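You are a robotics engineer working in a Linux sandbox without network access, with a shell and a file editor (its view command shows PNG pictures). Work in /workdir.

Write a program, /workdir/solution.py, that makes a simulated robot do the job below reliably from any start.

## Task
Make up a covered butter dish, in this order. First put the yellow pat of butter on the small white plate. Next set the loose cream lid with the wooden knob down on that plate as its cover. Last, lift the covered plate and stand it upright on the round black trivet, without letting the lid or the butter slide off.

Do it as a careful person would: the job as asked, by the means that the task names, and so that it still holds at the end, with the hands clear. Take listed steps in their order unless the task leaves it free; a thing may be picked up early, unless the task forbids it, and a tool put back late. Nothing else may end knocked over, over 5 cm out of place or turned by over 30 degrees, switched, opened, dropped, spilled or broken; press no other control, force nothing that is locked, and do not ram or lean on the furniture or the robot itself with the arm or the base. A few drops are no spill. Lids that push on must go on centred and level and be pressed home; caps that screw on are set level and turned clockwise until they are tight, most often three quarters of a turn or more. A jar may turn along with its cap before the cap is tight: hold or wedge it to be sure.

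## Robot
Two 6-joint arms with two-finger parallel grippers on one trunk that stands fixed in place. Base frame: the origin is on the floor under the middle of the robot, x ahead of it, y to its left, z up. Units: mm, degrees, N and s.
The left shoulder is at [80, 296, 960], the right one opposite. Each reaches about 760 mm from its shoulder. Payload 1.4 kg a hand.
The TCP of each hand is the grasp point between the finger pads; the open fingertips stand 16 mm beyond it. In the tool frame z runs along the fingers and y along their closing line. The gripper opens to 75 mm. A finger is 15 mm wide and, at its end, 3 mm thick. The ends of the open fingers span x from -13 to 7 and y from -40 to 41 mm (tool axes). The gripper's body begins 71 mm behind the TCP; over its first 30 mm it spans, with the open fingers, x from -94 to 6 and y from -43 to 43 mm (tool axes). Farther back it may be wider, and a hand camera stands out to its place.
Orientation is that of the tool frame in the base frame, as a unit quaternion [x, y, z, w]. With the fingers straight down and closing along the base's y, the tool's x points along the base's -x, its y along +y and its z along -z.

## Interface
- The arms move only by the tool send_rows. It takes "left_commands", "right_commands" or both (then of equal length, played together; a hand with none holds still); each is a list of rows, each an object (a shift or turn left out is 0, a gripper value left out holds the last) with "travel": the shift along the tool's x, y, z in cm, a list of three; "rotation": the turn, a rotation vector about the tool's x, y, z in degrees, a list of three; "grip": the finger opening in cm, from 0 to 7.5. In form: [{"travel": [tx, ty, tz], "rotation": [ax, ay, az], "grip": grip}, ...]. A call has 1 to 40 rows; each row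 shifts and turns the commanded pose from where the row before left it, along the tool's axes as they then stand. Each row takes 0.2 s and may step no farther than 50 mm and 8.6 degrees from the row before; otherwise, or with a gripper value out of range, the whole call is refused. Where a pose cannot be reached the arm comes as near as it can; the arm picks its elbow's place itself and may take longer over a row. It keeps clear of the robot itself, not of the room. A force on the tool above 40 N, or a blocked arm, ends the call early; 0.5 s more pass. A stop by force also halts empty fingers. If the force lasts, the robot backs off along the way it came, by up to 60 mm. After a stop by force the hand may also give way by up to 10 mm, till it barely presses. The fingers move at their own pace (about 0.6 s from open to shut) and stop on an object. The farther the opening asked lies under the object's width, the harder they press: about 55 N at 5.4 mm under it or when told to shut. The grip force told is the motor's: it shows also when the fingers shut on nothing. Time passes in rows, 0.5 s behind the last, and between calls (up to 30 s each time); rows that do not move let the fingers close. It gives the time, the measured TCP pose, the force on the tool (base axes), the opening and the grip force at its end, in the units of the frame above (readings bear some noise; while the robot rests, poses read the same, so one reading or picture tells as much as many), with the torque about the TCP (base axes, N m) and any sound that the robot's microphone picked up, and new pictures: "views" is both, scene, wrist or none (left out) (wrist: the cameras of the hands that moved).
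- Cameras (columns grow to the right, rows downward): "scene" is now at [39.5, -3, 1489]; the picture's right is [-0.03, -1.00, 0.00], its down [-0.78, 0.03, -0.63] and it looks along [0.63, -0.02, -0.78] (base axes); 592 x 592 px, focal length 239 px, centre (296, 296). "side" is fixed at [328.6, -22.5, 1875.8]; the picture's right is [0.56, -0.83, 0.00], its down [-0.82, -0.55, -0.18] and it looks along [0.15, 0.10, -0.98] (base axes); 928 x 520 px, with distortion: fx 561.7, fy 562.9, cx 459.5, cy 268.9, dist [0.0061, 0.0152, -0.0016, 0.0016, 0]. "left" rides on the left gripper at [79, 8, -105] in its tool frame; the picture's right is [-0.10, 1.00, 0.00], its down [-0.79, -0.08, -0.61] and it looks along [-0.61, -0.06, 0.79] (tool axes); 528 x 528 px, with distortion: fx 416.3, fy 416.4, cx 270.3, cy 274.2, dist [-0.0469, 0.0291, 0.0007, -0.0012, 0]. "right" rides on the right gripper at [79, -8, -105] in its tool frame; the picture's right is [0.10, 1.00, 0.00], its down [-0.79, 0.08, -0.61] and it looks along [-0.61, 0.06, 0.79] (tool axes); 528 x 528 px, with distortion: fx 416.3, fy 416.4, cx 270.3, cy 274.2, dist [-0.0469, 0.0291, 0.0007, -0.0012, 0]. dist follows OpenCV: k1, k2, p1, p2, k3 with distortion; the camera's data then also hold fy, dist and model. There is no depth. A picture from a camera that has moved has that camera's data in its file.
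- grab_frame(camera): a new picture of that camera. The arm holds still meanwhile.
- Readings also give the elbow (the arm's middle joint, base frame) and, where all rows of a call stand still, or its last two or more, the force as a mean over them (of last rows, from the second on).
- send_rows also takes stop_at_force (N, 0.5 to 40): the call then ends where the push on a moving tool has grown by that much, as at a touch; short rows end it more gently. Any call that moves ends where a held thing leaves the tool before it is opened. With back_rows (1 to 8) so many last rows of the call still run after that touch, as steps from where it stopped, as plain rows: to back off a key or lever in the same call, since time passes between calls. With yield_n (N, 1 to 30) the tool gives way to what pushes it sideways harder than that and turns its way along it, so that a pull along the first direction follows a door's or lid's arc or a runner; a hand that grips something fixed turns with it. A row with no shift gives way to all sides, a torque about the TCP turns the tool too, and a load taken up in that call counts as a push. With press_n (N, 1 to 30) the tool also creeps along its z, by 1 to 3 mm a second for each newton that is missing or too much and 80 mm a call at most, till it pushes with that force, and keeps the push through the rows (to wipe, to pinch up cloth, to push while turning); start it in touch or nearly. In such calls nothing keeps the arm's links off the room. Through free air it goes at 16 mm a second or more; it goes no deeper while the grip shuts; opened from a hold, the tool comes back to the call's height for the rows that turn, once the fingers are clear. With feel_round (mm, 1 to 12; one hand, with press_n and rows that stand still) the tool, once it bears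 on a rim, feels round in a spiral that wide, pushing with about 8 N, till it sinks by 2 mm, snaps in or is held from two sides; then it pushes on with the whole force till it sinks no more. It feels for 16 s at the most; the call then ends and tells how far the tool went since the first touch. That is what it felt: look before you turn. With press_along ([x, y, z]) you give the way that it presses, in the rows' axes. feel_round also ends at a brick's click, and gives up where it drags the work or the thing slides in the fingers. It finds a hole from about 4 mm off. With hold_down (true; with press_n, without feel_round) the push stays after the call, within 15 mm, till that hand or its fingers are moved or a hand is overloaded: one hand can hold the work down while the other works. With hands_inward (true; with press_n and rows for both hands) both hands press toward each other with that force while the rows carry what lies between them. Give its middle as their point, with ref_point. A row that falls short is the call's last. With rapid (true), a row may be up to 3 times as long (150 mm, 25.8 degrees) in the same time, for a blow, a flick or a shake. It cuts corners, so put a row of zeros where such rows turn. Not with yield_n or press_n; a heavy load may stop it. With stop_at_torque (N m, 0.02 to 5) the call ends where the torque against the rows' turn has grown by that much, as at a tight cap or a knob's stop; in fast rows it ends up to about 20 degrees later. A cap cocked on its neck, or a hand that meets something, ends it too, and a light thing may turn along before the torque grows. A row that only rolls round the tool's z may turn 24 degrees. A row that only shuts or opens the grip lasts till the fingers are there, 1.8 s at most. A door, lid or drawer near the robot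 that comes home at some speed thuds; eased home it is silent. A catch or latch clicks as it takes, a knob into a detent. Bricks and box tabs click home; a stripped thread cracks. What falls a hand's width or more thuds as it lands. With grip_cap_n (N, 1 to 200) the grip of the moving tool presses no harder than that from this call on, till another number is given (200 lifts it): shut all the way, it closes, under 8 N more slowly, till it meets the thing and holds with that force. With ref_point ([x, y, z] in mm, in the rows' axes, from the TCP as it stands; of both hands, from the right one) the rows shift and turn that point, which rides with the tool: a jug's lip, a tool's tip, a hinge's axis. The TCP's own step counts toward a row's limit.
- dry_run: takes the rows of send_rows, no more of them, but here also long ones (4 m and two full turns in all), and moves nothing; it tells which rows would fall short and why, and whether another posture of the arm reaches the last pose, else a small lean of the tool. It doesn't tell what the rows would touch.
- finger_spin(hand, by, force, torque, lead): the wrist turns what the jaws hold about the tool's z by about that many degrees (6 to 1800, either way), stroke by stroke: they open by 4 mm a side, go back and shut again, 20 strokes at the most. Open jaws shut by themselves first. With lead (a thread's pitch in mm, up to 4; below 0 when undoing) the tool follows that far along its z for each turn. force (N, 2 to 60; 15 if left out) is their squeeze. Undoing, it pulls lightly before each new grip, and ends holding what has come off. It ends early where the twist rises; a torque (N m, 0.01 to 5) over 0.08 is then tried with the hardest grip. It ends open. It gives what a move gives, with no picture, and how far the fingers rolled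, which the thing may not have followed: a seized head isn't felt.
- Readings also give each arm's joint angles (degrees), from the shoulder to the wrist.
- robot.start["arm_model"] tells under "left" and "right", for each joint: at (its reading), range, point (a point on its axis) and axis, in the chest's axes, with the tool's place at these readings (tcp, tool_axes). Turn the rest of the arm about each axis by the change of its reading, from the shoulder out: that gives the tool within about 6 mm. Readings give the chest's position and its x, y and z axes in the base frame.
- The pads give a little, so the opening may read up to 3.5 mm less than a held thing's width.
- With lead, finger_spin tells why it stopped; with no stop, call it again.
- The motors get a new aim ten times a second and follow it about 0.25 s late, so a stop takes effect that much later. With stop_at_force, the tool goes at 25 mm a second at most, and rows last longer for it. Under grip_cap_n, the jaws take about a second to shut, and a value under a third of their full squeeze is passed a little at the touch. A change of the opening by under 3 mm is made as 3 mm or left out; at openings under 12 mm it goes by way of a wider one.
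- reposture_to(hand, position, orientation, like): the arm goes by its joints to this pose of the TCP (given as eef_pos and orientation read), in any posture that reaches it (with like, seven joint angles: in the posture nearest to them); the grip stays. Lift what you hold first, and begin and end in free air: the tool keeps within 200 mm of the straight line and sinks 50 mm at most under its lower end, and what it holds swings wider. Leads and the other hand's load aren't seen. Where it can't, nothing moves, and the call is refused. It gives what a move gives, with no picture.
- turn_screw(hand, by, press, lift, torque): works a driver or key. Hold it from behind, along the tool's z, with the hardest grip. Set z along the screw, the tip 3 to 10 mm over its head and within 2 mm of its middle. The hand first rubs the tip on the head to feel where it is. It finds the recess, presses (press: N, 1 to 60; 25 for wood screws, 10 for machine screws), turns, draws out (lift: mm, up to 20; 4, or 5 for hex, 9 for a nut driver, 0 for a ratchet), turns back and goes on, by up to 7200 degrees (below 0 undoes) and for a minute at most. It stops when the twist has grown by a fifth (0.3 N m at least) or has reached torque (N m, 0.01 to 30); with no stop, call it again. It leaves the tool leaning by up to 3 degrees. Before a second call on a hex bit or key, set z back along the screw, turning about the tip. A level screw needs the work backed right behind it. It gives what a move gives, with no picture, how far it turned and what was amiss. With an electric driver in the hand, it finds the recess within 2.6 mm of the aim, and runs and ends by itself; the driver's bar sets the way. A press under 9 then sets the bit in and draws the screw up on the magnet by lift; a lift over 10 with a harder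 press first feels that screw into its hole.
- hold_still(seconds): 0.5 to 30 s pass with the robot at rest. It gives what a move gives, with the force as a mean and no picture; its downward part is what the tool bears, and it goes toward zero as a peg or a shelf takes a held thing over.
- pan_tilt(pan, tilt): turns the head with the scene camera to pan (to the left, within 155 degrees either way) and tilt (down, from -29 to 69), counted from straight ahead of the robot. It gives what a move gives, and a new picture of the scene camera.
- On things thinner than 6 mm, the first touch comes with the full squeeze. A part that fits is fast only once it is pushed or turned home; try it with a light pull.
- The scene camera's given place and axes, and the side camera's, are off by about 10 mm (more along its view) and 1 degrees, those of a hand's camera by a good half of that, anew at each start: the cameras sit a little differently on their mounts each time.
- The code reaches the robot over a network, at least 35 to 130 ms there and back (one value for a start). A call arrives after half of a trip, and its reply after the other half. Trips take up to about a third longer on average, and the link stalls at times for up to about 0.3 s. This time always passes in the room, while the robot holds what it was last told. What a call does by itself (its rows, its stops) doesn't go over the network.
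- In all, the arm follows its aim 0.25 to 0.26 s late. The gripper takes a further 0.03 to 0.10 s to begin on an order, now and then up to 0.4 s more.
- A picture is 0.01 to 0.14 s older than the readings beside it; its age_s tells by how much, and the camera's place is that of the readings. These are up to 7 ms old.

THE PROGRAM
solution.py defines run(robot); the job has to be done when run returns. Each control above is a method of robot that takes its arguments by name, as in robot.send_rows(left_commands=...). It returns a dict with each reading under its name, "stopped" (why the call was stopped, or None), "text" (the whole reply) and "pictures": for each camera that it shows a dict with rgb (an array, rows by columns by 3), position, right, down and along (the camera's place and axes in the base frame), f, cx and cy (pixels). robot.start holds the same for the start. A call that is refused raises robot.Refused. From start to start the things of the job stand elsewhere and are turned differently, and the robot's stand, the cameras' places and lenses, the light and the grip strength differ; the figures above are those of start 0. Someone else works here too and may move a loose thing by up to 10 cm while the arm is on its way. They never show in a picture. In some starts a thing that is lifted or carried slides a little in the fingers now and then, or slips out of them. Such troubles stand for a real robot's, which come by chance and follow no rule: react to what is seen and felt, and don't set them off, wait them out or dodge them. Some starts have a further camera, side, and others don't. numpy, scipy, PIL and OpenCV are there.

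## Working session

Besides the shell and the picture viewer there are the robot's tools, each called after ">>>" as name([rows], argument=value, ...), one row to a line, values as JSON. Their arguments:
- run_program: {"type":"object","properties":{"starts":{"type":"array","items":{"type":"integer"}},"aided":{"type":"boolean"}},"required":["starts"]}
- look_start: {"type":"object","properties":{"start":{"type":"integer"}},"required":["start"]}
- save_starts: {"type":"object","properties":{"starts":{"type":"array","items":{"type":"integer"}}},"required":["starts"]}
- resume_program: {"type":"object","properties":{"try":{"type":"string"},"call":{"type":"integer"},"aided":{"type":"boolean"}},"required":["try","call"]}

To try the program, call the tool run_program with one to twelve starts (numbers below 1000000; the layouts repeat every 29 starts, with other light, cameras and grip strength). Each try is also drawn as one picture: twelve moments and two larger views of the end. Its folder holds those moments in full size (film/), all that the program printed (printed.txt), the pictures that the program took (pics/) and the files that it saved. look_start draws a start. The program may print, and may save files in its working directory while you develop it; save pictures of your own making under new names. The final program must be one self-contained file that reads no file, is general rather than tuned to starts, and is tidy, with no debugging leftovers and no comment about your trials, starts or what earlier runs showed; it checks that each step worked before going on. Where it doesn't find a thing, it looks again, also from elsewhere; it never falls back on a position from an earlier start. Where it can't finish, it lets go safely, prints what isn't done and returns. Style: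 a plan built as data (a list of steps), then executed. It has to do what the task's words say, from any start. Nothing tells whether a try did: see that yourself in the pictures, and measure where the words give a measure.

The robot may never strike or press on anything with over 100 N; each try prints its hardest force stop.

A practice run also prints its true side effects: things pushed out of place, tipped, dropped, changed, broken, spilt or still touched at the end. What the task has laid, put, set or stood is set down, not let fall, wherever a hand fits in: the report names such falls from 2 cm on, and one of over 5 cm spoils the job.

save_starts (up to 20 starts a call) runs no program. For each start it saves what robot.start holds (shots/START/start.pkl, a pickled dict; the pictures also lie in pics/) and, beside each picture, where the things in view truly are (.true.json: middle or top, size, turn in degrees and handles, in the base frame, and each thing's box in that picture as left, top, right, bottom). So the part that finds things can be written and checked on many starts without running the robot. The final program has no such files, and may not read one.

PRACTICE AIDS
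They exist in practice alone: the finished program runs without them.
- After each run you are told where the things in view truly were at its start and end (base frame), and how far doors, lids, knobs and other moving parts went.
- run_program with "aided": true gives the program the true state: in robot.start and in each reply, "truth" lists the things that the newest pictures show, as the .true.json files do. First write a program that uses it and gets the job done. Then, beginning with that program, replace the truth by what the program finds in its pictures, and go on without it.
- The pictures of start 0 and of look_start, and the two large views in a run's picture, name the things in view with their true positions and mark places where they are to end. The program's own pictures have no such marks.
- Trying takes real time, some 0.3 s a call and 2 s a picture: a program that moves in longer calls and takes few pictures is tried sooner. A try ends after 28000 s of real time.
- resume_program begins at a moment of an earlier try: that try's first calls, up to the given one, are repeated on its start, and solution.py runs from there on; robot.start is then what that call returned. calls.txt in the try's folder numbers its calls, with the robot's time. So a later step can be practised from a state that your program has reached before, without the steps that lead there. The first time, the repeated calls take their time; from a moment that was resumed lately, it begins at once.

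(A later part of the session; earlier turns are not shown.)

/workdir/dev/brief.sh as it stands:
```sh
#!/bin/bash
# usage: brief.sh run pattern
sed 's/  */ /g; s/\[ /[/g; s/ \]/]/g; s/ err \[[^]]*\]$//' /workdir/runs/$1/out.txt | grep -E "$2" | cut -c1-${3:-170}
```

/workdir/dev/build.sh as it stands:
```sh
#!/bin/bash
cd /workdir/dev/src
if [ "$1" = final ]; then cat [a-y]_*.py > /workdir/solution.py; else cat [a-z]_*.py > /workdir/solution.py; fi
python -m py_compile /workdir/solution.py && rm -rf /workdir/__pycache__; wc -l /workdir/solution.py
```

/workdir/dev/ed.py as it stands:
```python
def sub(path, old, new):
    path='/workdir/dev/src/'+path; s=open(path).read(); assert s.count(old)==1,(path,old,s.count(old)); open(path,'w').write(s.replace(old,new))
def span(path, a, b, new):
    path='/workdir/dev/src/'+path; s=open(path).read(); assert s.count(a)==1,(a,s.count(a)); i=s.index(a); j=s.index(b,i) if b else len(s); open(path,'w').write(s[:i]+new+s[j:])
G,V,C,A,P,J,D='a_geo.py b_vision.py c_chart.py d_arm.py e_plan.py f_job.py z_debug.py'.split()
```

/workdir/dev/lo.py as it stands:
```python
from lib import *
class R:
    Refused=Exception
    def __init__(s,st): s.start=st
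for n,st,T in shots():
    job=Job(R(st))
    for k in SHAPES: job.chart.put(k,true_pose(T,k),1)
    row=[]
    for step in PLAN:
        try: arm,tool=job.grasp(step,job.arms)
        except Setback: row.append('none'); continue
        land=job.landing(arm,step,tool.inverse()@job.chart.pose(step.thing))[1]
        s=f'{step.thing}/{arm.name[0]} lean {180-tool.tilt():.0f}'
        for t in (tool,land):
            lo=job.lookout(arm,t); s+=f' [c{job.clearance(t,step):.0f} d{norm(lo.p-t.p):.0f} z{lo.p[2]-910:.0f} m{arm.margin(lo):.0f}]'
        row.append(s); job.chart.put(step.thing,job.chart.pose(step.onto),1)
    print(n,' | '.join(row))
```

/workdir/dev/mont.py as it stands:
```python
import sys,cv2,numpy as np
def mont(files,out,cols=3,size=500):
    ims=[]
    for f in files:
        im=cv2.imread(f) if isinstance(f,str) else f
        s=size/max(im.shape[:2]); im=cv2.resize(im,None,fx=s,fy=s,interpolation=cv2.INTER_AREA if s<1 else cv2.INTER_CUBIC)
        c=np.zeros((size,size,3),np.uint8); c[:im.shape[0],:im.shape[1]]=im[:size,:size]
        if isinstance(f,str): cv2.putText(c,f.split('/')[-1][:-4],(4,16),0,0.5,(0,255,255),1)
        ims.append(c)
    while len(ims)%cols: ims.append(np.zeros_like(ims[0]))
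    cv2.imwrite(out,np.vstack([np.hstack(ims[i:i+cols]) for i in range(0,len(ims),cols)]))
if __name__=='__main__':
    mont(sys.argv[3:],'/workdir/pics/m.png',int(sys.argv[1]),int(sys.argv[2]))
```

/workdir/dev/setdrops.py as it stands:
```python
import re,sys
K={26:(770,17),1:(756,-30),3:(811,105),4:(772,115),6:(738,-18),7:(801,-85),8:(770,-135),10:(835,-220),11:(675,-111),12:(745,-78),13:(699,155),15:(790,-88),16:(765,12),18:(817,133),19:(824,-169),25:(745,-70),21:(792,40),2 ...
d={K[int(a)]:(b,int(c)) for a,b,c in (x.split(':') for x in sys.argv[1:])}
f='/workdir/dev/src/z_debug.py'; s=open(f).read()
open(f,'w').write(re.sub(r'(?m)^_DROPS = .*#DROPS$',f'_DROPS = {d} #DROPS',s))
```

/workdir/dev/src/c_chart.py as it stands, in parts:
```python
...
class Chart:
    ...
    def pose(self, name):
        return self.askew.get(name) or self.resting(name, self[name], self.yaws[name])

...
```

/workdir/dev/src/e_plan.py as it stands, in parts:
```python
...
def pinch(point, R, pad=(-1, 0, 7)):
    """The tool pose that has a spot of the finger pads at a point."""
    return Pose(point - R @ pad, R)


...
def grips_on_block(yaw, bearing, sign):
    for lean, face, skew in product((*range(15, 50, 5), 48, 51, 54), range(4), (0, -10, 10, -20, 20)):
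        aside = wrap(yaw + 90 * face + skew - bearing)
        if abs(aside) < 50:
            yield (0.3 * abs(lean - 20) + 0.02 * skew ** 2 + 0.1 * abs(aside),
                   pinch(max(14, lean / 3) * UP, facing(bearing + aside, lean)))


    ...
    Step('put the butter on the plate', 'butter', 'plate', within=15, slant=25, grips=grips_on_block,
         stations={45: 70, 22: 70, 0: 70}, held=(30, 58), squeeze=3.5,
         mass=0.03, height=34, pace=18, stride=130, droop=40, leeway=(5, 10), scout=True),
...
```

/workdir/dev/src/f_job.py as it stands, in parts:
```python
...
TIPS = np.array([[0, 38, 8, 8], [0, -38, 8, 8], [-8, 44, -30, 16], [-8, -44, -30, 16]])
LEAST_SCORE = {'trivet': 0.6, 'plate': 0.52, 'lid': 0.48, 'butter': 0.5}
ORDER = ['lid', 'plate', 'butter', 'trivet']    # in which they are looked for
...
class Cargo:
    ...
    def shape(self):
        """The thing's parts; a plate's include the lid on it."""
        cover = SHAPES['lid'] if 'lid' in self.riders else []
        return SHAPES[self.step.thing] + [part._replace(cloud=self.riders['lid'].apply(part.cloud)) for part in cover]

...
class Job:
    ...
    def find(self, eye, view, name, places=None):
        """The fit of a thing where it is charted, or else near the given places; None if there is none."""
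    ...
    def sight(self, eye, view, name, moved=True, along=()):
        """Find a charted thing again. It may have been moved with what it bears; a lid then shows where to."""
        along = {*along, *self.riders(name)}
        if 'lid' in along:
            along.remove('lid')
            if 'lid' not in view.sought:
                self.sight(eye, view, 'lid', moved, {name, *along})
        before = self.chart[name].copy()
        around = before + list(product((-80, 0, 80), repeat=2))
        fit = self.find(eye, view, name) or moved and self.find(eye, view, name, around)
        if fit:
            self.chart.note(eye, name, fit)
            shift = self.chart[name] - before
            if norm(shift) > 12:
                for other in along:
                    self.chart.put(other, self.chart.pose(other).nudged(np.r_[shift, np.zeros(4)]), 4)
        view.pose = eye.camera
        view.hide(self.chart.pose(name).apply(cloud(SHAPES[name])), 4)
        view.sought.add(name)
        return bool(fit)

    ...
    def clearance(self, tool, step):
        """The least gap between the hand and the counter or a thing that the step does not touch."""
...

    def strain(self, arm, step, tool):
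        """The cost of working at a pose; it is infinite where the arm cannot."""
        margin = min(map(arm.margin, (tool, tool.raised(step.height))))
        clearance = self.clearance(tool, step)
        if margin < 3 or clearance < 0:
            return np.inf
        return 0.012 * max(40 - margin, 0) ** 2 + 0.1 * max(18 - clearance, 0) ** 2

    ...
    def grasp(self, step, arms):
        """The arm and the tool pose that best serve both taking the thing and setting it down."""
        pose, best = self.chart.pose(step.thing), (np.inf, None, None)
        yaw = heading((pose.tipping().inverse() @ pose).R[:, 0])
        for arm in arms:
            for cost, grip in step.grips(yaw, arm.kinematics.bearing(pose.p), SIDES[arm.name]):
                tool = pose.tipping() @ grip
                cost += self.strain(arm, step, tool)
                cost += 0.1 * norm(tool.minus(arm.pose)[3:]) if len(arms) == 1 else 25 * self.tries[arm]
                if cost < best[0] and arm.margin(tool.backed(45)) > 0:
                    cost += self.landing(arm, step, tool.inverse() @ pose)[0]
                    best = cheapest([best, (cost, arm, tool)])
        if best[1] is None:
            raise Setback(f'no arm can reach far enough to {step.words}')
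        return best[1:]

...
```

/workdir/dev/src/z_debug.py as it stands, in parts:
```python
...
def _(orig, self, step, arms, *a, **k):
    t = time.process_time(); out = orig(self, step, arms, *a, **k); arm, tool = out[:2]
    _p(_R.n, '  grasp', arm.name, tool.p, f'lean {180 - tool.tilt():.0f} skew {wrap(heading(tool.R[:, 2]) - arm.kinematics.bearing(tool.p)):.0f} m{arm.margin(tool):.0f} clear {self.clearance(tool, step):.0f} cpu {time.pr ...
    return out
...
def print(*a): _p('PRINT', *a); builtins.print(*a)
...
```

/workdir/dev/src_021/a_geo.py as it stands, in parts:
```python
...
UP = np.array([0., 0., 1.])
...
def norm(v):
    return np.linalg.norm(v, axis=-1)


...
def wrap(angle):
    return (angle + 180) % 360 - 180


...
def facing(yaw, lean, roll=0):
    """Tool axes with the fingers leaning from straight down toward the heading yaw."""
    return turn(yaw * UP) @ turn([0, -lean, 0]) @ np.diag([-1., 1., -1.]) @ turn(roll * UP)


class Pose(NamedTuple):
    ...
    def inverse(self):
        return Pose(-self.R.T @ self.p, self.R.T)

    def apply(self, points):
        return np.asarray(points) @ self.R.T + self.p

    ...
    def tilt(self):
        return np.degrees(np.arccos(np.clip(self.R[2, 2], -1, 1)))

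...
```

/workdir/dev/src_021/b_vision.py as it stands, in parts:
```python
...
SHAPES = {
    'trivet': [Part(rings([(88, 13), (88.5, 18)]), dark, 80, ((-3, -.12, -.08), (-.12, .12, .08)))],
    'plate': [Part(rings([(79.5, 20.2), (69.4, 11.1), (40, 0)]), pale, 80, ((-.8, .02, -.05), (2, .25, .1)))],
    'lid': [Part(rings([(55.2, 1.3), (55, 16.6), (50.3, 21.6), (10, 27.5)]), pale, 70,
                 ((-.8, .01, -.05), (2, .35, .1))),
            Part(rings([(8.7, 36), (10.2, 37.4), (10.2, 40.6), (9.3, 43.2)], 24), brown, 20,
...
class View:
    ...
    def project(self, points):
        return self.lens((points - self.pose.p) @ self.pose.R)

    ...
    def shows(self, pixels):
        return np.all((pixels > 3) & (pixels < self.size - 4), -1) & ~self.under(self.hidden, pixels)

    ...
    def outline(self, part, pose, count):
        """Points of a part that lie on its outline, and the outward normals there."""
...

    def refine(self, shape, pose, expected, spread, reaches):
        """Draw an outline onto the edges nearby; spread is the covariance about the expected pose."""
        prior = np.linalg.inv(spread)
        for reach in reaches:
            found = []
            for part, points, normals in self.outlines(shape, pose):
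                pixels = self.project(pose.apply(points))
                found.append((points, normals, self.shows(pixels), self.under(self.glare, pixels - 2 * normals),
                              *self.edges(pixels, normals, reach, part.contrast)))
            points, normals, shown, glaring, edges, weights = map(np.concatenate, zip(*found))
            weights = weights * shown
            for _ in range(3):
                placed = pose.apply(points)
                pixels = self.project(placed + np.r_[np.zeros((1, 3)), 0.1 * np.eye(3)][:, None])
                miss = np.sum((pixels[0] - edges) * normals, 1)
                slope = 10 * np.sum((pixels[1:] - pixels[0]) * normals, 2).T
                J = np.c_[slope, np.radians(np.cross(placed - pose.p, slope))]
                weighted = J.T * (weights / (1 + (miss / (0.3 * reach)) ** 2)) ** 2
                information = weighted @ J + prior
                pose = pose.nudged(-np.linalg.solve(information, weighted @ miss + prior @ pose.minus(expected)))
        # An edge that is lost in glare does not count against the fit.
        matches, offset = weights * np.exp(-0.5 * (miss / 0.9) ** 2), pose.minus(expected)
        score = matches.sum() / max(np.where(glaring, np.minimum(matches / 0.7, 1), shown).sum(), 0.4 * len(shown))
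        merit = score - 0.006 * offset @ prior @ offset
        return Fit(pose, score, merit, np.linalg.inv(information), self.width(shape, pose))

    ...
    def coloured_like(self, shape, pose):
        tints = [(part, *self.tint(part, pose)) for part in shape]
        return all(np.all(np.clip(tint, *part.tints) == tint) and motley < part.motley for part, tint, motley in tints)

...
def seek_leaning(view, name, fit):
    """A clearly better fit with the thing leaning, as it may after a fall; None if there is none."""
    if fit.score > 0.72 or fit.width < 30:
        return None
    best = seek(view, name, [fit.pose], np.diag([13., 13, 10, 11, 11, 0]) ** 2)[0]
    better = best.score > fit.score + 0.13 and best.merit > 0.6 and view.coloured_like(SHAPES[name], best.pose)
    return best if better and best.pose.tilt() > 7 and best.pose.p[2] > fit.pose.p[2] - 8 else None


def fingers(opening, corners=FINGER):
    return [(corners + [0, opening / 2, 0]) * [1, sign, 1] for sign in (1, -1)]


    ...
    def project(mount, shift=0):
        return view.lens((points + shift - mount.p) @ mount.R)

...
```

```bash
cd /workdir/dev; cat > la.py <<'E'
import re,glob,sys
for d in sorted(sum([glob.glob(f'/workdir/runs/{a}*/out.txt') for a in sys.argv[1:]],[])):
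    prev=None; out=[]
    for l in open(d):
        m=re.match(r'(\d+) +fit (\w+) (\d+) ([\d.]+) (COLOUR)?.*tilt ([\d.]+)',l)
        cur=m and (int(m[1]),m[2],int(m[3]),float(m[4]),m[5],float(m[6]))
        if cur and prev and cur[:2]==prev[:2] and cur[2] in (1,6) and not cur[4] and cur[5]>7 and 0.5<cur[3]<0.66 and cur[3]>prev[3]+0.2: out.append(f'{cur[0]}{cur[1][0]} {prev[3]}>{cur[3]}@{cur[5]:.0f}')
        prev=cur
    if out: print(d.split('/')[3],len(out),out[:5])
E
python la.py 021 022 023; ./brief.sh 023_start10 '== take|PRINT|grip \(0| hold' 150 | awk '$1>130 || $1=="PRINT"' | sed 's/up \[[^]]*\]//' | head -44
```

```text
021_start1 19 ['44b 0.32>0.6@26', '44b 0.33>0.59@27', '53b 0.29>0.59@26', '62b 0.31>0.63@29', '62b 0.32>0.63@28']
023_start18 1 ['65b 0.34>0.57@7']
PRINT Setback: HARNESS let go
140 == take ['set the plate aside']
160 grip (0, 200) 2.7 55.3 t 233.6
163 hold [2.6 24.3 78.4]  at [736.8 -180.6 951.5] tilt 21.1 (21) -true [10.8 -6.6 -2.5] True
165 hold [2.5 24.2 78.6]  at [702.8 -133. 951.8] tilt 17.3 (17) -true [10.8 -6. -2.2] True
167 hold [2.2 24.4 78.7]  at [666.4 -91.3 948.9] tilt 13.4 (13) -true [11.4 -4.3 -2.1] True
169 hold [2.2 24.4 78.9]  at [624.4 -56.2 943.3] tilt 9.0 (9) -true [11.4 -3.2 -2.7] True
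171 hold [2.4 24.2 78.9]  at [578.7 -25.4 942.7] tilt 4.7 (4) -true [10.7 -2.4 -2.3] True
173 hold [2.3 24.2 79.1]  at [532.2 -2.8 939.4] tilt 0.1 (1) -true [10.2 -1.8 -1.6] True
177 hold [2. 24.1 79.]  at [531.6 -5.3 915.3] tilt 0.2 (1) -true [11.6 -3.3 -2.7] True
185 == take ['stand the covered plate on the trivet']
205 grip (0, 200) 2.3 55.1 t 296.5
208 hold [0.3 24.6 77.5]  at [528. -4. 945.3] tilt 4.0 (5) -true [8. -5. -5.7] True
211 hold [0. 24.6 77.8]  at [575. -20.1 942.] tilt 3.7 (4) -true [9. -7.1 -7.] True
214 hold [-0.1 24.7 78.]  at [622.6 -41.5 939.2] tilt 3.1 (4) -true [8.6 -7.5 -7.8] True
217 hold [-0.1 24.6 78.]  at [668.8 -70.3 937.3] tilt 2.5 (3) -true [7.8 -9.3 -6.7] False
220 hold [-0.1 24.7 77.9]  at [713.4 -102.7 936.2] tilt 1.5 (2) -true [6.4 -9.7 -6.8] False
223 hold [-0. 24.6 77.7]  at [757.5 -140.6 939.1] tilt 0.9 (1) -true [6.5 -9.6 -3.9] True
PRINT Setback: the place for the plate is out of reach
238 == take ['set the plate aside']
PRINT Setback: the plate is not where it was
258 == take ['set the plate aside']
309 grip (0, 200) 1.1 55.1 t 439.8
313 hold [-4.5 18.7 80.2]  at [750.9 -136.3 940.6] tilt 11.2 (13) -true [0.9 -10.3 -0.4] True
315 hold [-4.5 18.4 80.]  at [709.5 -103.2 943.] tilt 9.7 (12) -true [-0.5 -7.2 0.] True
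317 hold [-4.5 18.5 80.1]  at [667.2 -71.6 944.2] tilt 7.1 (9) -true [1.2 -6.6 0.2] True
319 hold [-4.6 18.1 80.1]  at [621.8 -43.9 940.7] tilt 4.4 (7) -true [0.8 -5.9 -0.3] True
321 hold [-4.6 18. 80.1]  at [576. -20.4 939.9] tilt 2.1 (5) -true [2. -5.4 -0.1] True
323 hold [-4.7 18. 79.9]  at [531.4 -3.4 942.1] tilt 0.6 (4) -true [2.4 -6.4 0.1] True
326 hold [-4.5 17.6 79.7]  at [531.7 -3.3 919.5] tilt 0.6 (4) -true [2.7 -7.3 -0.5] True
334 == take ['set the lid aside']
346 grip (0, 35) 19.9 31.5 t 492.2
348 hold [29. -0.2 32.9]  at [533.3 5. 943.4] tilt 0.4 (1) -true [12.3 -6. -3.6] True
350 hold [28.9 -0.1 33.]  at [517.1 -91.2 950.7] tilt 0.4 (1) -true [12.1 -6.2 -3.3] True
352 hold [28.9 -0.1 33.]  at [485.1 -177.3 948.8] tilt 0.3 (1) -true [11.1 -7.3 -3.2] True
355 hold [29. -0.2 33.]  at [485.2 -177.5 916.7] tilt 0.3 (1) -true [10.2 -6.5 -3.3] True
363 == take ['cover the plate with the lid']
381 grip (0, 35) 19.9 31.4 t 540.9
384 hold [26.8 -0.2 35.1]  at [486.8 -180.5 947.3] tilt 0.3 (0) -true [8.8 -8.5 -3.7] True
387 hold [26.8 -0.2 35.1]  at [522.2 -99.7 949.8] tilt 0.7 (0) -true [10.2 -9.7 -3.2] True
390 hold [27. -0.3 34.8]  at [539.2 -4.4 948.5] tilt 0.2 (0) -true [11.2 -7.4 -3.5] True
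393 hold [27. -0.3 34.9]  at [539.1 -5.5 931.7] tilt 0.2 (1) -true [11.1 -8.5 -3.3] True
402 == take ['stand the covered plate on the trivet']
424 grip (0, 200) 1.9 54.8 t 600.3
```

```bash
cd /workdir/dev; ./brief.sh 023_start10 'trivet|held|grasp|move l' 140 | awk '($1>=185 && $1<=226) || ($1>=430 && $1<=452)' | head -50
```

```text
185 fit trivet 25 0.87 [834.9 -226. 907.5] tilt 0.5 -true [-0.1 -6. -2.5]
185 note trivet 0.87 [836.1 -226.5 906.6] inn [-1.5 0.7 0.9] 0.5 -true [1.1 -6.5 -3.4]
185 grasp right [460.1 -46.7 927.7] lean 61 skew -0 m95 clear 23 cpu 0.0
185 == take ['stand the covered plate on the trivet']
185 grasp right [460.1 -46.7 927.7] lean 61 skew -0 m95 clear 23 cpu 0.0
187 move l [297 193 1110] by [159 -218 81] err [-0.4 2.2 -0.1] 0.6 F [0.4 0.7 0.5] w 75.0 m90
188 fit trivet 1 0.86 [834.6 -227.2 904.2] tilt 0.4 -true [-0.4 -7.2 -5.8]
188 note trivet 0.86 [835. -226.3 906.5] inn [-1.3 -0.3 -2.4] 0.4 -true [0. -6.3 -3.5]
191 grasp right [460. -46.3 927.7] lean 61 skew -0 m95 clear 23 cpu 0.0
208 fit trivet 1 0.86 [833.6 -227. 905.4] tilt 0.2 -true [-1.4 -7. -4.6]
208 note trivet 0.86 [833.9 -226.8 906.2] inn [-0.6 -0.2 -0.8] 0.2 -true [-1.1 -6.8 -3.8]
211 fit trivet 1 0.84 [833.8 -226.8 905.9] tilt 0.2 -true [-1.2 -6.8 -4.1]
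211 note trivet 0.84 [833.9 -226.8 906.2] inn [-0.2 0. -0.3] 0.2 -true [-1.1 -6.8 -3.8]
214 fit trivet 1 0.82 [833.9 -226.4 906.4] tilt 0.4 -true [-1.1 -6.4 -3.6]
214 note trivet 0.82 [833.9 -226.6 906.2] inn [0. 0.4 0.3] 0.4 -true [-1.1 -6.6 -3.8]
217 fit trivet 1 0.30 [834. -226.5 906.] tilt 0.1 -true [-1. -6.5 -4.]
217 fit trivet 9 0.56 [960.1 -157.7 911.4] tilt 6.4 -true [125.1 62.3 1.4]
217 fit trivet 1 0.15 [838. -225.7 922.5] tilt 1.8 -true [3. -5.7 12.5]
220 fit trivet 1 0.06 [833.9 -226.7 906.6] tilt 0.1 -true [-1.1 -6.7 -3.4]
220 fit trivet 9 0.56 [960.8 -160.6 911.9] tilt 5.9 -true [125.8 59.4 1.9]
220 fit trivet 1 0.07 COLOUR [34 -31 -18 2] [838.6 -226.1 924.9] tilt 2.0 -true [3.6 -6.1 14.9]
223 held 0.57 inn [1.3 -0.2 3.5] shift [0.5 0. 2.5]
223 fit trivet 1 0.44 [833. -227.4 906.2] tilt 0.3 -true [-2. -7.4 -3.8]
223 fit trivet 9 0.63 [957.6 -156.5 911.2] tilt 6.6 -true [122.6 63.5 1.2]
223 note trivet 0.63 [957.6 -156.5 911.2] ASKEW inn [123.9 70.2 4.9] 6.6 -true [122.6 63.5 1.2]
430 fit trivet 1 0.85 [835.8 -230.8 906.1] tilt 0.3 -true [0.8 -10.8 -3.9]
430 note trivet 0.85 [835.7 -230.9 906.2] inn [0. 0.2 -0.2] 0.3 -true [0.7 -10.9 -3.8]
433 fit trivet 1 0.72 [835.6 -230.8 906.1] tilt 0.1 -true [0.6 -10.8 -3.9]
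433 note trivet 0.72 [835.7 -230.9 906.2] inn [-0.1 0.1 -0.2] 0.1 -true [0.7 -10.9 -3.8]
436 fit trivet 1 0.25 [835.9 -230.6 906.2] tilt 0.1 -true [0.9 -10.6 -3.8]
436 fit trivet 9 0.58 [959.9 -160.5 911.2] tilt 6.7 -true [124.9 59.5 1.2]
436 fit trivet 1 0.11 [840.3 -229.9 924.6] tilt 2.0 -true [5.3 -9.9 14.6]
439 held 0.69 inn [3.6 1.5 4.] shift [0.6 1.2 3.1]
439 fit trivet 1 0.00 [835. -231.3 906.3] tilt 0.0 -true [-0. -11.3 -3.7]
439 fit trivet 9 0.63 [951.2 -169.8 910.8] tilt 6.2 -true [116.2 50.2 0.8]
439 note trivet 0.63 [951.2 -169.8 910.8] ASKEW inn [116.2 61.5 4.5] 6.2 -true [116.2 50.2 0.8]
446 fit trivet 1 0.79 [951.9 -169.9 940.7] tilt 9.9 -true [116.9 50.1 30.7]
446 note trivet 0.79 [951.9 -169.9 940.7] ASKEW inn [0.8 -0.2 29.9] 9.9 -true [116.9 50.1 30.7]
447 move l [238 460 1030] by [137 237 -79] err [-0.1 -3. -0.6] 0.5 F [-2.2 -0.5 -1.2] w 75.0 m32
449 fit trivet 1 0.38 COLOUR [-7 12 5 2] [955.9 -171.9 956.8] tilt 15.9 -true [120.9 48.1 46.8]
449 fit trivet 25 0.87 [833.6 -230.9 907.9] tilt 0.3 -true [-1.4 -10.9 -2.1]
449 note trivet 0.87 [835.4 -231.4 906.3] inn [-118.4 -61. -32.8] 0.3 -true [0.4 -11.4 -3.7]
449 grasp right [638.8 -128.4 927.5] lean 61 skew -0 m72 clear 23 cpu 0.0
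449 == take ['stand the covered plate on the trivet']
449 grasp right [638.8 -128.4 927.5] lean 61 skew -0 m72 clear 23 cpu 0.0
451 move l [297 192 1110] by [161 -219 81] err [-0.1 3.4 -0.4] 0.6 F [0.6 2.3 1.9] w 75.0 m90
452 fit trivet 1 0.87 [836. -231.9 906.] tilt 0.1 -true [1. -11.9 -4.]
452 note trivet 0.87 [835.6 -232.2 906.4] inn [0.6 0.7 -0.3] 0.1 -true [0.6 -12.2 -3.6]
```

```bash
cd /workdir/dev; python show.py 3 400 023_start10 223 222r 439; cat > mv.py <<'E'
import re,glob,sys,numpy as np
for d in sorted(sum([glob.glob(f'/workdir/runs/{a}*/out.txt') for a in sys.argv[1:]],[])):
    out=[]
    for l in open(d):
        m=re.match(r'(\d+) +fit (trivet|plate|lid) 9 ([\d.]+) (COLOUR)?.*tilt ([\d.]+) -true \[([^\]]*)\]',l)
        if m and float(m[3])>0.42: out.append(f"{m[1]}{m[2][0]} {m[3]}{'C' if m[4] else ''} d{np.linalg.norm([float(x) for x in m[6].split()][:2]):.0f}")
    if out: print(d.split('/')[3],out[:7])
E
python mv.py 013 014 015 016 017 019 02
```

```text
015_start15 ['110t 0.44 d46']
017_start44 ['117t 0.45 d49']
020_start1 ['110l 0.55 d6', '137l 0.76 d4']
020_start12 ['234t 0.54 d33']
020_start26 ['85l 0.72 d4']
020_start3 ['75l 0.71 d9']
020_start8 ['83l 0.69 d8']
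021_start11 ['368t 0.76 d38']
021_start3 ['238t 0.59 d78']
021_start7 ['225p 0.46C d266', '273p 0.55C d124', '277p 0.64C d261', '283l 0.52 d18', '287p 0.62C d111']
022_start15 ['122t 0.43 d57']
022_start7 ['236p 0.50 d27']
023_start10 ['217t 0.56 d140', '220t 0.56 d139', '223t 0.63 d138', '255p 0.46C d157', '436t 0.58 d138', '439t 0.63 d127', '472t 0.55 d133']
023_start7 ['231t 0.56 d152']
```

View /workdir/pics/m.png

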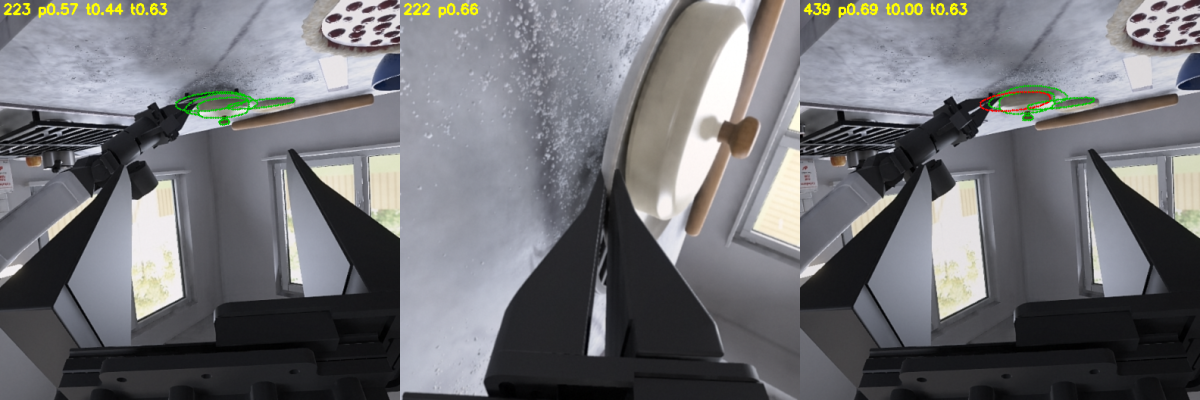

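```bash
cd /workdir/dev; cat > p9.py <<'E'
from ed import *
sub(V,'''    def refine(self, shape, pose, expected, spread, reaches):
''','''    def exposes(self, shape, pose):
        """Whether most of a thing's outline would be in sight at this pose."""
        return self.shows(self.project(pose.apply(self.outline(shape[0], pose, 40)[0]))).mean() > 0.55

    def refine(self, shape, pose, expected, spread, reaches):
''')
sub(J,'''        fit = self.find(eye, view, name) or moved and self.find(eye, view, name, around)
''','''        fit = self.find(eye, view, name)
        if not fit and moved and view.exposes(SHAPES[name], self.chart.pose(name)):
            fit = self.find(eye, view, name, before + list(product((-80, 0, 80), repeat=2)))
''')
sub(J,'''        around = before + list(product((-80, 0, 80), repeat=2))
''','')
sub(V,'''    better = best.score > fit.score + 0.13 and best.merit > 0.6 and view.coloured_like(SHAPES[name], best.pose)
    return best if better and best.pose.tilt() > 7 and best.pose.p[2] > fit.pose.p[2] - 8 else None
''','''    better = best.score > fit.score + 0.13 and best.merit > np.clip(fit.score + 0.2, 0.52, 0.6)
    leaning = best.pose.tilt() > 7 and best.pose.p[2] > fit.pose.p[2] - 8
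    return best if better and leaning and view.coloured_like(SHAPES[name], best.pose) else None
''')
sub(P,'''    for lean, face, skew in product((*range(15, 50, 5), 48, 51, 54), range(4), (0, -10, 10, -20, 20)):
        aside = wrap(yaw + 90 * face + skew - bearing)
        if abs(aside) < 50:
            yield (0.3 * abs(lean - 20) + 0.02 * skew ** 2 + 0.1 * abs(aside),
                   pinch(max(14, lean / 3) * UP, facing(bearing + aside, lean)))
''','''    leans, skews = (*range(15, 50, 5), 48, 51, 54), (0, -10, 10, -20, 20)
    for higher, lean, face, skew in product((0, 3, 5), leans, range(4), skews):
        aside = wrap(yaw + 90 * face + skew - bearing)
        if abs(aside) < 50:
            yield (0.3 * abs(lean - 20) + 0.02 * skew ** 2 + 0.1 * abs(aside) + 5 * higher,
                   pinch(max(14 + higher, lean / 3) * UP, facing(bearing + aside, lean)))
''')
sub(P,"held=(30, 58)","held=(24, 58)")
sub(J,'''LEAST_SCORE =''','''BOWL = (44, 55, 80, 86), (6, 13.5, 20, -20)     # radii on the plate, and the heights of its face there
LEAST_SCORE =''')
sub(J,'''    def strain(self, arm, step, tool):
''','''    def graze(self, tool, step):
        """How far the open fingers would reach into the plate while they take another thing."""
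        if step.thing == 'plate':
            return 0
        points = (self.chart.pose('plate').inverse() @ tool).apply(np.concatenate(fingers(step.stations[0] + 4)))
        return max(np.max(np.interp(norm(points[:, :2]), *BOWL) - points[:, 2]), 0)

    def strain(self, arm, step, tool):
''')
sub(J,'''                cost += self.strain(arm, step, tool)
                cost += 0.1''','''                cost += self.strain(arm, step, tool) + self.graze(tool, step) ** 2
                cost += 0.1''')
sub(D,"clear {self.clearance(tool, step):.0f}","clear {self.clearance(tool, step):.0f} graze {self.graze(tool, step):.0f}")
E
python lo.py > lo0.txt; python p9.py; python lo.py > lo1.txt; diff lo0.txt lo1.txt && echo same-grips; python setdrops.py 18:butter:66 6:butter:50 13:butter:58 12:butter:108; ./build.sh; (xargs -P2 -L1 python toy.py < toys.txt; xargs -P2 -L1 python toy.py < toys2.txt) 2>&1 | grep -v '^Setback\|^The covered' | cut -c1-190
```

```text
same-grips
1443 /workdir/solution.py
1 {'move_butter': (60, -60, 200)} calls 138 ['moved butter', 'butter fell -2', 'lid fell -4', 'plate fell -10'] gaps [1, 3, 5] held False
2 {'move_plate': (50, 70, 200)} calls 138 ['moved plate', 'butter fell -5', 'lid fell -2', 'plate fell -6'] gaps [7, 3, 3] held False
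4 {'move_trivet': (-40, 80, 250)} calls 141 ['butter fell -3', 'lid fell -4', 'moved trivet', 'plate fell -6'] gaps [2, 2, 4] held False
3 {'move_lid': (-60, 60, 150)} calls 144 ['butter fell -3', 'moved lid', 'lid fell -0', 'plate fell -8'] gaps [2, 2, 5] held False
6 {'slip_butter': 60} calls 164 ['butter fell 34', 'butter fell -4', 'lid fell -3', 'plate fell -10'] gaps [2, 2, 5] held False
7 {'slip_lid': 90} calls 166 ['butter fell -2', 'lid fell 43', 'lid fell -4', 'plate fell -8'] gaps [1, 3, 6] held False
9 {'slip_plate': 230} calls 130 ['butter fell -2', 'lid fell -7', 'plate fell 8'] gaps [2, 5, 3] held False
8 {'slip_plate': 120} calls 165 ['butter fell -2', 'lid fell -5', 'plate fell 35', 'plate fell -10'] gaps [1, 5, 6] held False
11 {'slide_butter': 50, 'slide_lid': 50, 'slide_plate': 50} calls 131 ['slid', 'butter fell -2', 'slid', 'lid fell -6', 'slid', 'plate fell -14'] gaps [1, 4, 5] held False
10 {'slip_lid': 150} calls 213 ['butter fell -2', 'lid fell 32', 'lid fell -4', 'lid fell -3', 'plate fell -7'] gaps [2, 3, 8] held False
13 {'move_plate': (40, -50, 60)} calls 139 ['moved plate', 'butter fell -1', 'lid fell -4', 'plate fell -11'] gaps [1, 3, 7] held False
12 {'move_trivet': (30, -70, 90)} calls 184 ['butter fell -2', 'lid fell -2', 'moved trivet', 'plate fell 8', 'plate fell -14'] gaps [1, 2, 4] held False
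8 {'blind': 'butter'} calls 148 ['butter fell -1', 'lid fell -5', 'plate fell -10'] gaps [0, 5, 6] held False
0 {'blind': 'lid'} calls 163 ['butter fell -2', 'lid fell -4', 'plate fell -13'] gaps [1, 3, 7] held False
5 {'blind': 'trivet'} calls 161 ['butter fell -2', 'lid fell -3', 'plate fell -15'] gaps [2, 2, 7] held False
19 {'blind': 'plate'} calls 165 ['butter fell 1', 'lid fell -4', 'plate fell -9'] gaps [0, 7, 6] held False
14 {'move_butter': (70, 60, 200)} calls 138 ['moved butter', 'butter fell -4', 'lid fell -4', 'plate fell -11'] gaps [2, 3, 7] held False
17 {'move_lid': (30, -90, 200)} calls 136 ['butter fell -3', 'moved lid', 'lid fell -8', 'plate fell -6'] gaps [1, 5, 6] held False
18 {'move_plate': (-20, 90, 200)} calls 170 ['moved plate', 'butter fell -1', 'lid fell -4', 'lid fell -1', 'plate fell -11'] gaps [10, 4, 6] held False
Not done: stand the covered plate on the trivet
16 {'move_trivet': (90, 30, 300)} calls 305 ['moved trivet', 'butter fell -4', 'lid fell -6', 'plate fell -8', 'plate fell 0', 'plate fell -4', 'plate fell -0'] gaps [2, 4, 424] held False
15 {'move_trivet': (-70, 60, 300)} calls 128 ['moved trivet', 'butter fell -1', 'lid fell -6', 'plate fell -11'] gaps [1, 4, 5] held False
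Not done: put the butter on the plate; cover the plate with the lid; stand the covered plate on the trivet
3 {'gone': 'butter'} calls 343 [] gaps [222, 200, 372] held False
```

>>> run_program(starts=[18,6,13,12], aided=true)

```text
start 18: the program ran to its end; ended at 270 s after 186 calls; force stops 0; side effects: none; picture: runs/024_start18/film.png
truly, at the start (base frame, mm): butter pat middle [505.0, -89.0, 921.0]; butter plate top [537.0, 193.0, 916.0], turned 87.0 degrees; lid middle [513.0, 370.0, 932.0], turned -90.0 degrees; side plate middle [537.0, 193.0, 920.0], turned 87.0 degrees; trivet top [817.0, 133.0, 928.0], turned -123.0 degrees; back left hob knob middle [438.0, -468.0, 924.0], turned to 0.0 degrees (shut 0.0, open 180.0); front left hob knob middle [438.0, -378.0, 924.0], turned to 0.0 degrees (shut 0.0, open 180.0); back right hob knob middle [438.0, -558.0, 924.0], turned to 0.0 degrees (shut 0.0, open 180.0); oven mode dial middle [274.0, -312.0, 817.0], turned to 0.0 degrees (shut 0.0, open 270.0); oven temperature dial middle [274.0, -652.0, 817.0], turned to 0.0 degrees (shut 0.0, open 260.0); baking unit top drawer middle [531.0, 290.0, 744.0], slid to 0.0 (shut 0.0, open 420.0); cherry pie middle [558.0, 620.0, 939.0], turned -90.0 degrees; white pie dish middle [558.0, 620.0, 932.0], turned -90.0 degrees
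truly, at the end (base frame, mm): butter pat middle [812.0, 131.0, 945.0]; butter plate top [810.0, 132.0, 934.0], turned 88.0 degrees; lid middle [810.0, 132.0, 964.0], turned -111.0 degrees; side plate middle [810.0, 132.0, 938.0], turned 88.0 degrees; trivet top [817.0, 133.0, 928.0], turned -123.0 degrees; back left hob knob middle [438.0, -468.0, 924.0], turned to 0.0 degrees (shut 0.0, open 180.0); front left hob knob middle [438.0, -378.0, 924.0], turned to 0.0 degrees (shut 0.0, open 180.0); back right hob knob middle [438.0, -558.0, 924.0], turned to 0.0 degrees (shut 0.0, open 180.0); oven mode dial middle [274.0, -312.0, 817.0], turned to 0.0 degrees (shut 0.0, open 270.0); oven temperature dial middle [274.0, -652.0, 817.0], turned to 0.0 degrees (shut 0.0, open 260.0); front right hob knob middle [438.0, -648.0, 924.0], turned to 0.0 degrees (shut 0.0, open 180.0); cherry pie middle [558.0, 620.0, 939.0], turned -90.0 degrees; white pie dish middle [558.0, 620.0, 932.0], turned -90.0 degrees
truly, parts that move: back left hob knob turns from 0 (shut) to 180 (open) degrees: 0 at the start, 0 to 0 on the way, 0 at the end; front left hob knob turns from 0 (shut) to 180 (open) degrees: 0 at the start, 0 to 0 on the way, 0 at the end; back right hob knob turns from 0 (shut) to 180 (open) degrees: 0 at the start, 0 to 0 on the way, 0 at the end; oven mode dial turns from 0 (shut) to 270 (open) degrees: 0 at the start, 0 to 0 on the way, 0 at the end; oven temperature dial turns from 0 (shut) to 260 (open) degrees: 0 at the start, 0 to 0 on the way, 0 at the end; baking unit top drawer slides from 0 (shut) to 420 (open) mm: 0 at the start, 0 to 0 on the way, 0 at the end; front right hob knob turns from 0 (shut) to 180 (open) degrees: 0 at the start, 0 to 0 on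 the way, 0 at the end; baking unit middle drawer slides from 0 (shut) to 420 (open) mm: 0 at the start, 0 to 0 on the way, 0 at the end
Setback: HARNESS let go
The covered dish is on the trivet.

start 6: the program ran to its end; ended at 273 s after 175 calls; force stops 0; side effects: none; picture: runs/024_start6/film.png
truly, at the start (base frame, mm): butter pat middle [461.0, -151.0, 921.0]; butter plate top [440.0, 28.0, 916.0], turned -28.0 degrees; lid middle [462.0, 270.0, 932.0], turned -90.0 degrees; side plate middle [440.0, 28.0, 920.0], turned -28.0 degrees; trivet top [738.0, -18.0, 928.0], turned 138.0 degrees; oven mode dial middle [324.0, -412.0, 817.0], turned to 0.0 degrees (shut 0.0, open 270.0); front left hob knob middle [488.0, -478.0, 924.0], turned to 0.0 degrees (shut 0.0, open 180.0); baking unit top drawer middle [581.0, 190.0, 744.0], slid to 0.0 (shut 0.0, open 420.0); cherry pie middle [507.0, 520.0, 939.0], turned -90.0 degrees; back left hob knob middle [488.0, -568.0, 924.0], turned to 0.0 degrees (shut 0.0, open 180.0)
truly, at the end (base frame, mm): butter pat middle [730.0, -16.0, 945.0]; butter plate top [732.0, -16.0, 934.0], turned -46.0 degrees; lid middle [735.0, -22.0, 964.0], turned -133.0 degrees; side plate middle [732.0, -16.0, 938.0], turned -46.0 degrees; trivet top [738.0, -18.0, 928.0], turned 138.0 degrees; oven mode dial middle [324.0, -412.0, 817.0], turned to 0.0 degrees (shut 0.0, open 270.0); front left hob knob middle [488.0, -478.0, 924.0], turned to 0.0 degrees (shut 0.0, open 180.0); cherry pie middle [507.0, 520.0, 939.0], turned -90.0 degrees; white pie dish middle [507.0, 520.0, 932.0], turned -90.0 degrees; back left hob knob middle [488.0, -568.0, 924.0], turned to 0.0 degrees (shut 0.0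, open 180.0); back right hob knob middle [488.0, -658.0, 924.0], turned to 0.0 degrees (shut 0.0, open 180.0); oven temperature dial middle [324.0, -752.0, 817.0], turned to 0.0 degrees (shut 0.0, open 260.0); front right hob knob middle [488.0, -748.0, 924.0], turned to 0.0 degrees (shut 0.0, open 180.0)
truly, parts that move: oven mode dial turns from 0 (shut) to 270 (open) degrees: 0 at the start, 0 to 0 on the way, 0 at the end; front left hob knob turns from 0 (shut) to 180 (open) degrees: 0 at the start, 0 to 0 on the way, 0 at the end; baking unit top drawer slides from 0 (shut) to 420 (open) mm: 0 at the start, 0 to 0 on the way, 0 at the end; back left hob knob turns from 0 (shut) to 180 (open) degrees: 0 at the start, 0 to 0 on the way, 0 at the end; back right hob knob turns from 0 (shut) to 180 (open) degrees: 0 at the start, 0 to 0 on the way, 0 at the end; front right hob knob turns from 0 (shut) to 180 (open) degrees: 0 at the start, 0 to 0 on the way, 0 at the end; oven temperature dial turns from 0 (shut) to 260 (open) degrees: 0 at the start, 0 to 0 on the way, 0 at the end
Setback: HARNESS let go
The covered dish is on the trivet.

start 13: the program ran to its end; ended at 250 s after 174 calls; force stops 0; side effects: none; picture: runs/024_start13/film.png
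truly, at the start (base frame, mm): butter pat middle [489.0, -130.0, 921.0]; butter plate top [442.0, 97.0, 916.0], turned 83.0 degrees; lid middle [490.0, 353.0, 932.0], turned -90.0 degrees; side plate middle [442.0, 97.0, 920.0], turned 83.0 degrees; trivet top [699.0, 155.0, 928.0], turned 18.0 degrees; oven mode dial middle [324.0, -362.0, 817.0], turned to 0.0 degrees (shut 0.0, open 270.0); front left hob knob middle [488.0, -428.0, 924.0], turned to 0.0 degrees (shut 0.0, open 180.0); baking unit top drawer middle [581.0, 240.0, 744.0], slid to 0.0 (shut 0.0, open 420.0); back left hob knob middle [488.0, -518.0, 924.0], turned to 0.0 degrees (shut 0.0, open 180.0); trivet middle [699.0, 155.0, 919.0], turned 18.0 degrees; back right hob knob middle [488.0, -608.0, 924.0], turned to 0.0 degrees (shut 0.0, open 180.0); cherry pie middle [535.0, 603.0, 939.0], turned -90.0 degrees
truly, at the end (base frame, mm): butter pat middle [690.0, 153.0, 945.0]; butter plate top [694.0, 154.0, 934.0], turned 99.0 degrees; lid middle [699.0, 151.0, 964.0], turned -107.0 degrees; side plate middle [694.0, 154.0, 938.0], turned 99.0 degrees; trivet top [699.0, 155.0, 928.0], turned 18.0 degrees; oven mode dial middle [324.0, -362.0, 817.0], turned to 0.0 degrees (shut 0.0, open 270.0); front left hob knob middle [488.0, -428.0, 924.0], turned to 0.0 degrees (shut 0.0, open 180.0); back left hob knob middle [488.0, -518.0, 924.0], turned to 0.0 degrees (shut 0.0, open 180.0); back right hob knob middle [488.0, -608.0, 924.0], turned to 0.0 degrees (shut 0.0, open 180.0); oven temperature dial middle [324.0, -702.0, 817.0], turned to 0.0 degrees (shut 0.0, open 260.0); cherry pie middle [535.0, 603.0, 939.0], turned -90.0 degrees; white pie dish middle [535.0, 603.0, 932.0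], turned -90.0 degrees; front right hob knob middle [488.0, -698.0, 924.0], turned to 0.0 degrees (shut 0.0, open 180.0)
truly, parts that move: oven mode dial turns from 0 (shut) to 270 (open) degrees: 0 at the start, 0 to 0 on the way, 0 at the end; front left hob knob turns from 0 (shut) to 180 (open) degrees: 0 at the start, 0 to 0 on the way, 0 at the end; baking unit top drawer slides from 0 (shut) to 420 (open) mm: 0 at the start, 0 to 0 on the way, 0 at the end; back left hob knob turns from 0 (shut) to 180 (open) degrees: 0 at the start, 0 to 0 on the way, 0 at the end; back right hob knob turns from 0 (shut) to 180 (open) degrees: 0 at the start, 0 to 0 on the way, 0 at the end; oven temperature dial turns from 0 (shut) to 260 (open) degrees: 0 at the start, 0 to 0 on the way, 0 at the end; front right hob knob turns from 0 (shut) to 180 (open) degrees: 0 at the start, 0 to 0 on the way, 0 at the end
Setback: HARNESS let go
The covered dish is on the trivet.

start 12: the program ran to its end; ended at 563 s after 342 calls; force stops 0; side effects: none; picture: runs/024_start12/film.png
truly, at the start (base frame, mm): butter pat middle [573.0, -176.0, 921.0]; butter plate top [428.0, 16.0, 916.0], turned -24.0 degrees; lid middle [530.0, 220.0, 932.0], turned -90.0 degrees; side plate middle [428.0, 16.0, 920.0], turned -24.0 degrees; trivet top [745.0, -78.0, 928.0], turned 19.0 degrees; oven mode dial middle [324.0, -462.0, 817.0], turned to 0.0 degrees (shut 0.0, open 270.0); baking unit top drawer middle [581.0, 140.0, 744.0], slid to 0.0 (shut 0.0, open 420.0); front left hob knob middle [488.0, -528.0, 924.0], turned to 0.0 degrees (shut 0.0, open 180.0); cherry pie middle [575.0, 470.0, 939.0], turned -90.0 degrees; back left hob knob middle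 [488.0, -618.0, 924.0], turned to 0.0 degrees (shut 0.0, open 180.0)
truly, at the end (base frame, mm): butter pat middle [776.0, -63.0, 946.0]; butter plate top [749.0, -77.0, 934.0], turned -94.0 degrees; lid middle [782.0, -64.0, 967.0], turned -131.0 degrees; side plate middle [749.0, -77.0, 938.0], turned -94.0 degrees; trivet top [745.0, -78.0, 928.0], turned 19.0 degrees; oven mode dial middle [324.0, -462.0, 817.0], turned to 0.0 degrees (shut 0.0, open 270.0); front left hob knob middle [488.0, -528.0, 924.0], turned to 0.0 degrees (shut 0.0, open 180.0); back left hob knob middle [488.0, -618.0, 924.0], turned to 0.0 degrees (shut 0.0, open 180.0); cherry pie middle [575.0, 470.0, 939.0], turned -90.0 degrees; white pie dish middle [575.0, 470.0, 932.0], turned -90.0 degrees; back right hob knob middle [488.0, -708.0, 924.0], turned to 0.0 degrees (shut 0.0, open 180.0); oven temperature dial middle [324.0, -802.0, 817.0], turned to 0.0 degrees (shut 0.0, open 260.0); front right hob knob middle [488.0, -798.0, 924.0], turned to 0.0 degrees (shut 0.0, open 180.0); pastry strip middle [475.0, 797.0, 916.0]
truly, parts that move: oven mode dial turns from 0 (shut) to 270 (open) degrees: 0 at the start, 0 to 0 on the way, 0 at the end; baking unit top drawer slides from 0 (shut) to 420 (open) mm: 0 at the start, 0 to 0 on the way, 0 at the end; front left hob knob turns from 0 (shut) to 180 (open) degrees: 0 at the start, 0 to 0 on the way, 0 at the end; back left hob knob turns from 0 (shut) to 180 (open) degrees: 0 at the start, 0 to 0 on the way, 0 at the end; back right hob knob turns from 0 (shut) to 180 (open) degrees: 0 at the start, 0 to 0 on the way, 0 at the end; front right hob knob turns from 0 (shut) to 180 (open) degrees: 0 at the start, 0 to 0 on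 the way, 0 at the end; oven temperature dial turns from 0 (shut) to 260 (open) degrees: 0 at the start, 0 to 0 on the way, 0 at the end
Setback: HARNESS let go
Setback: the butter is not where it was
Setback: cannot bring the fingers round the butter
Setback: the butter is not where it was
Setback: the butter is not where it was
Setback: the butter is not where it was
Setback: the butter is not where it was
Setback: no arm can reach far enough to cover the plate with the lid
Setback: no arm can reach far enough to cover the plate with the lid
Setback: no arm can reach far enough to cover the plate with the lid
Setback: no arm can reach far enough to cover the plate with the lid
Setback: no arm can reach far enough to cover the plate with the lid
Setback: no arm can reach far enough to cover the plate with the lid
Not done: cover the plate with the lid
```

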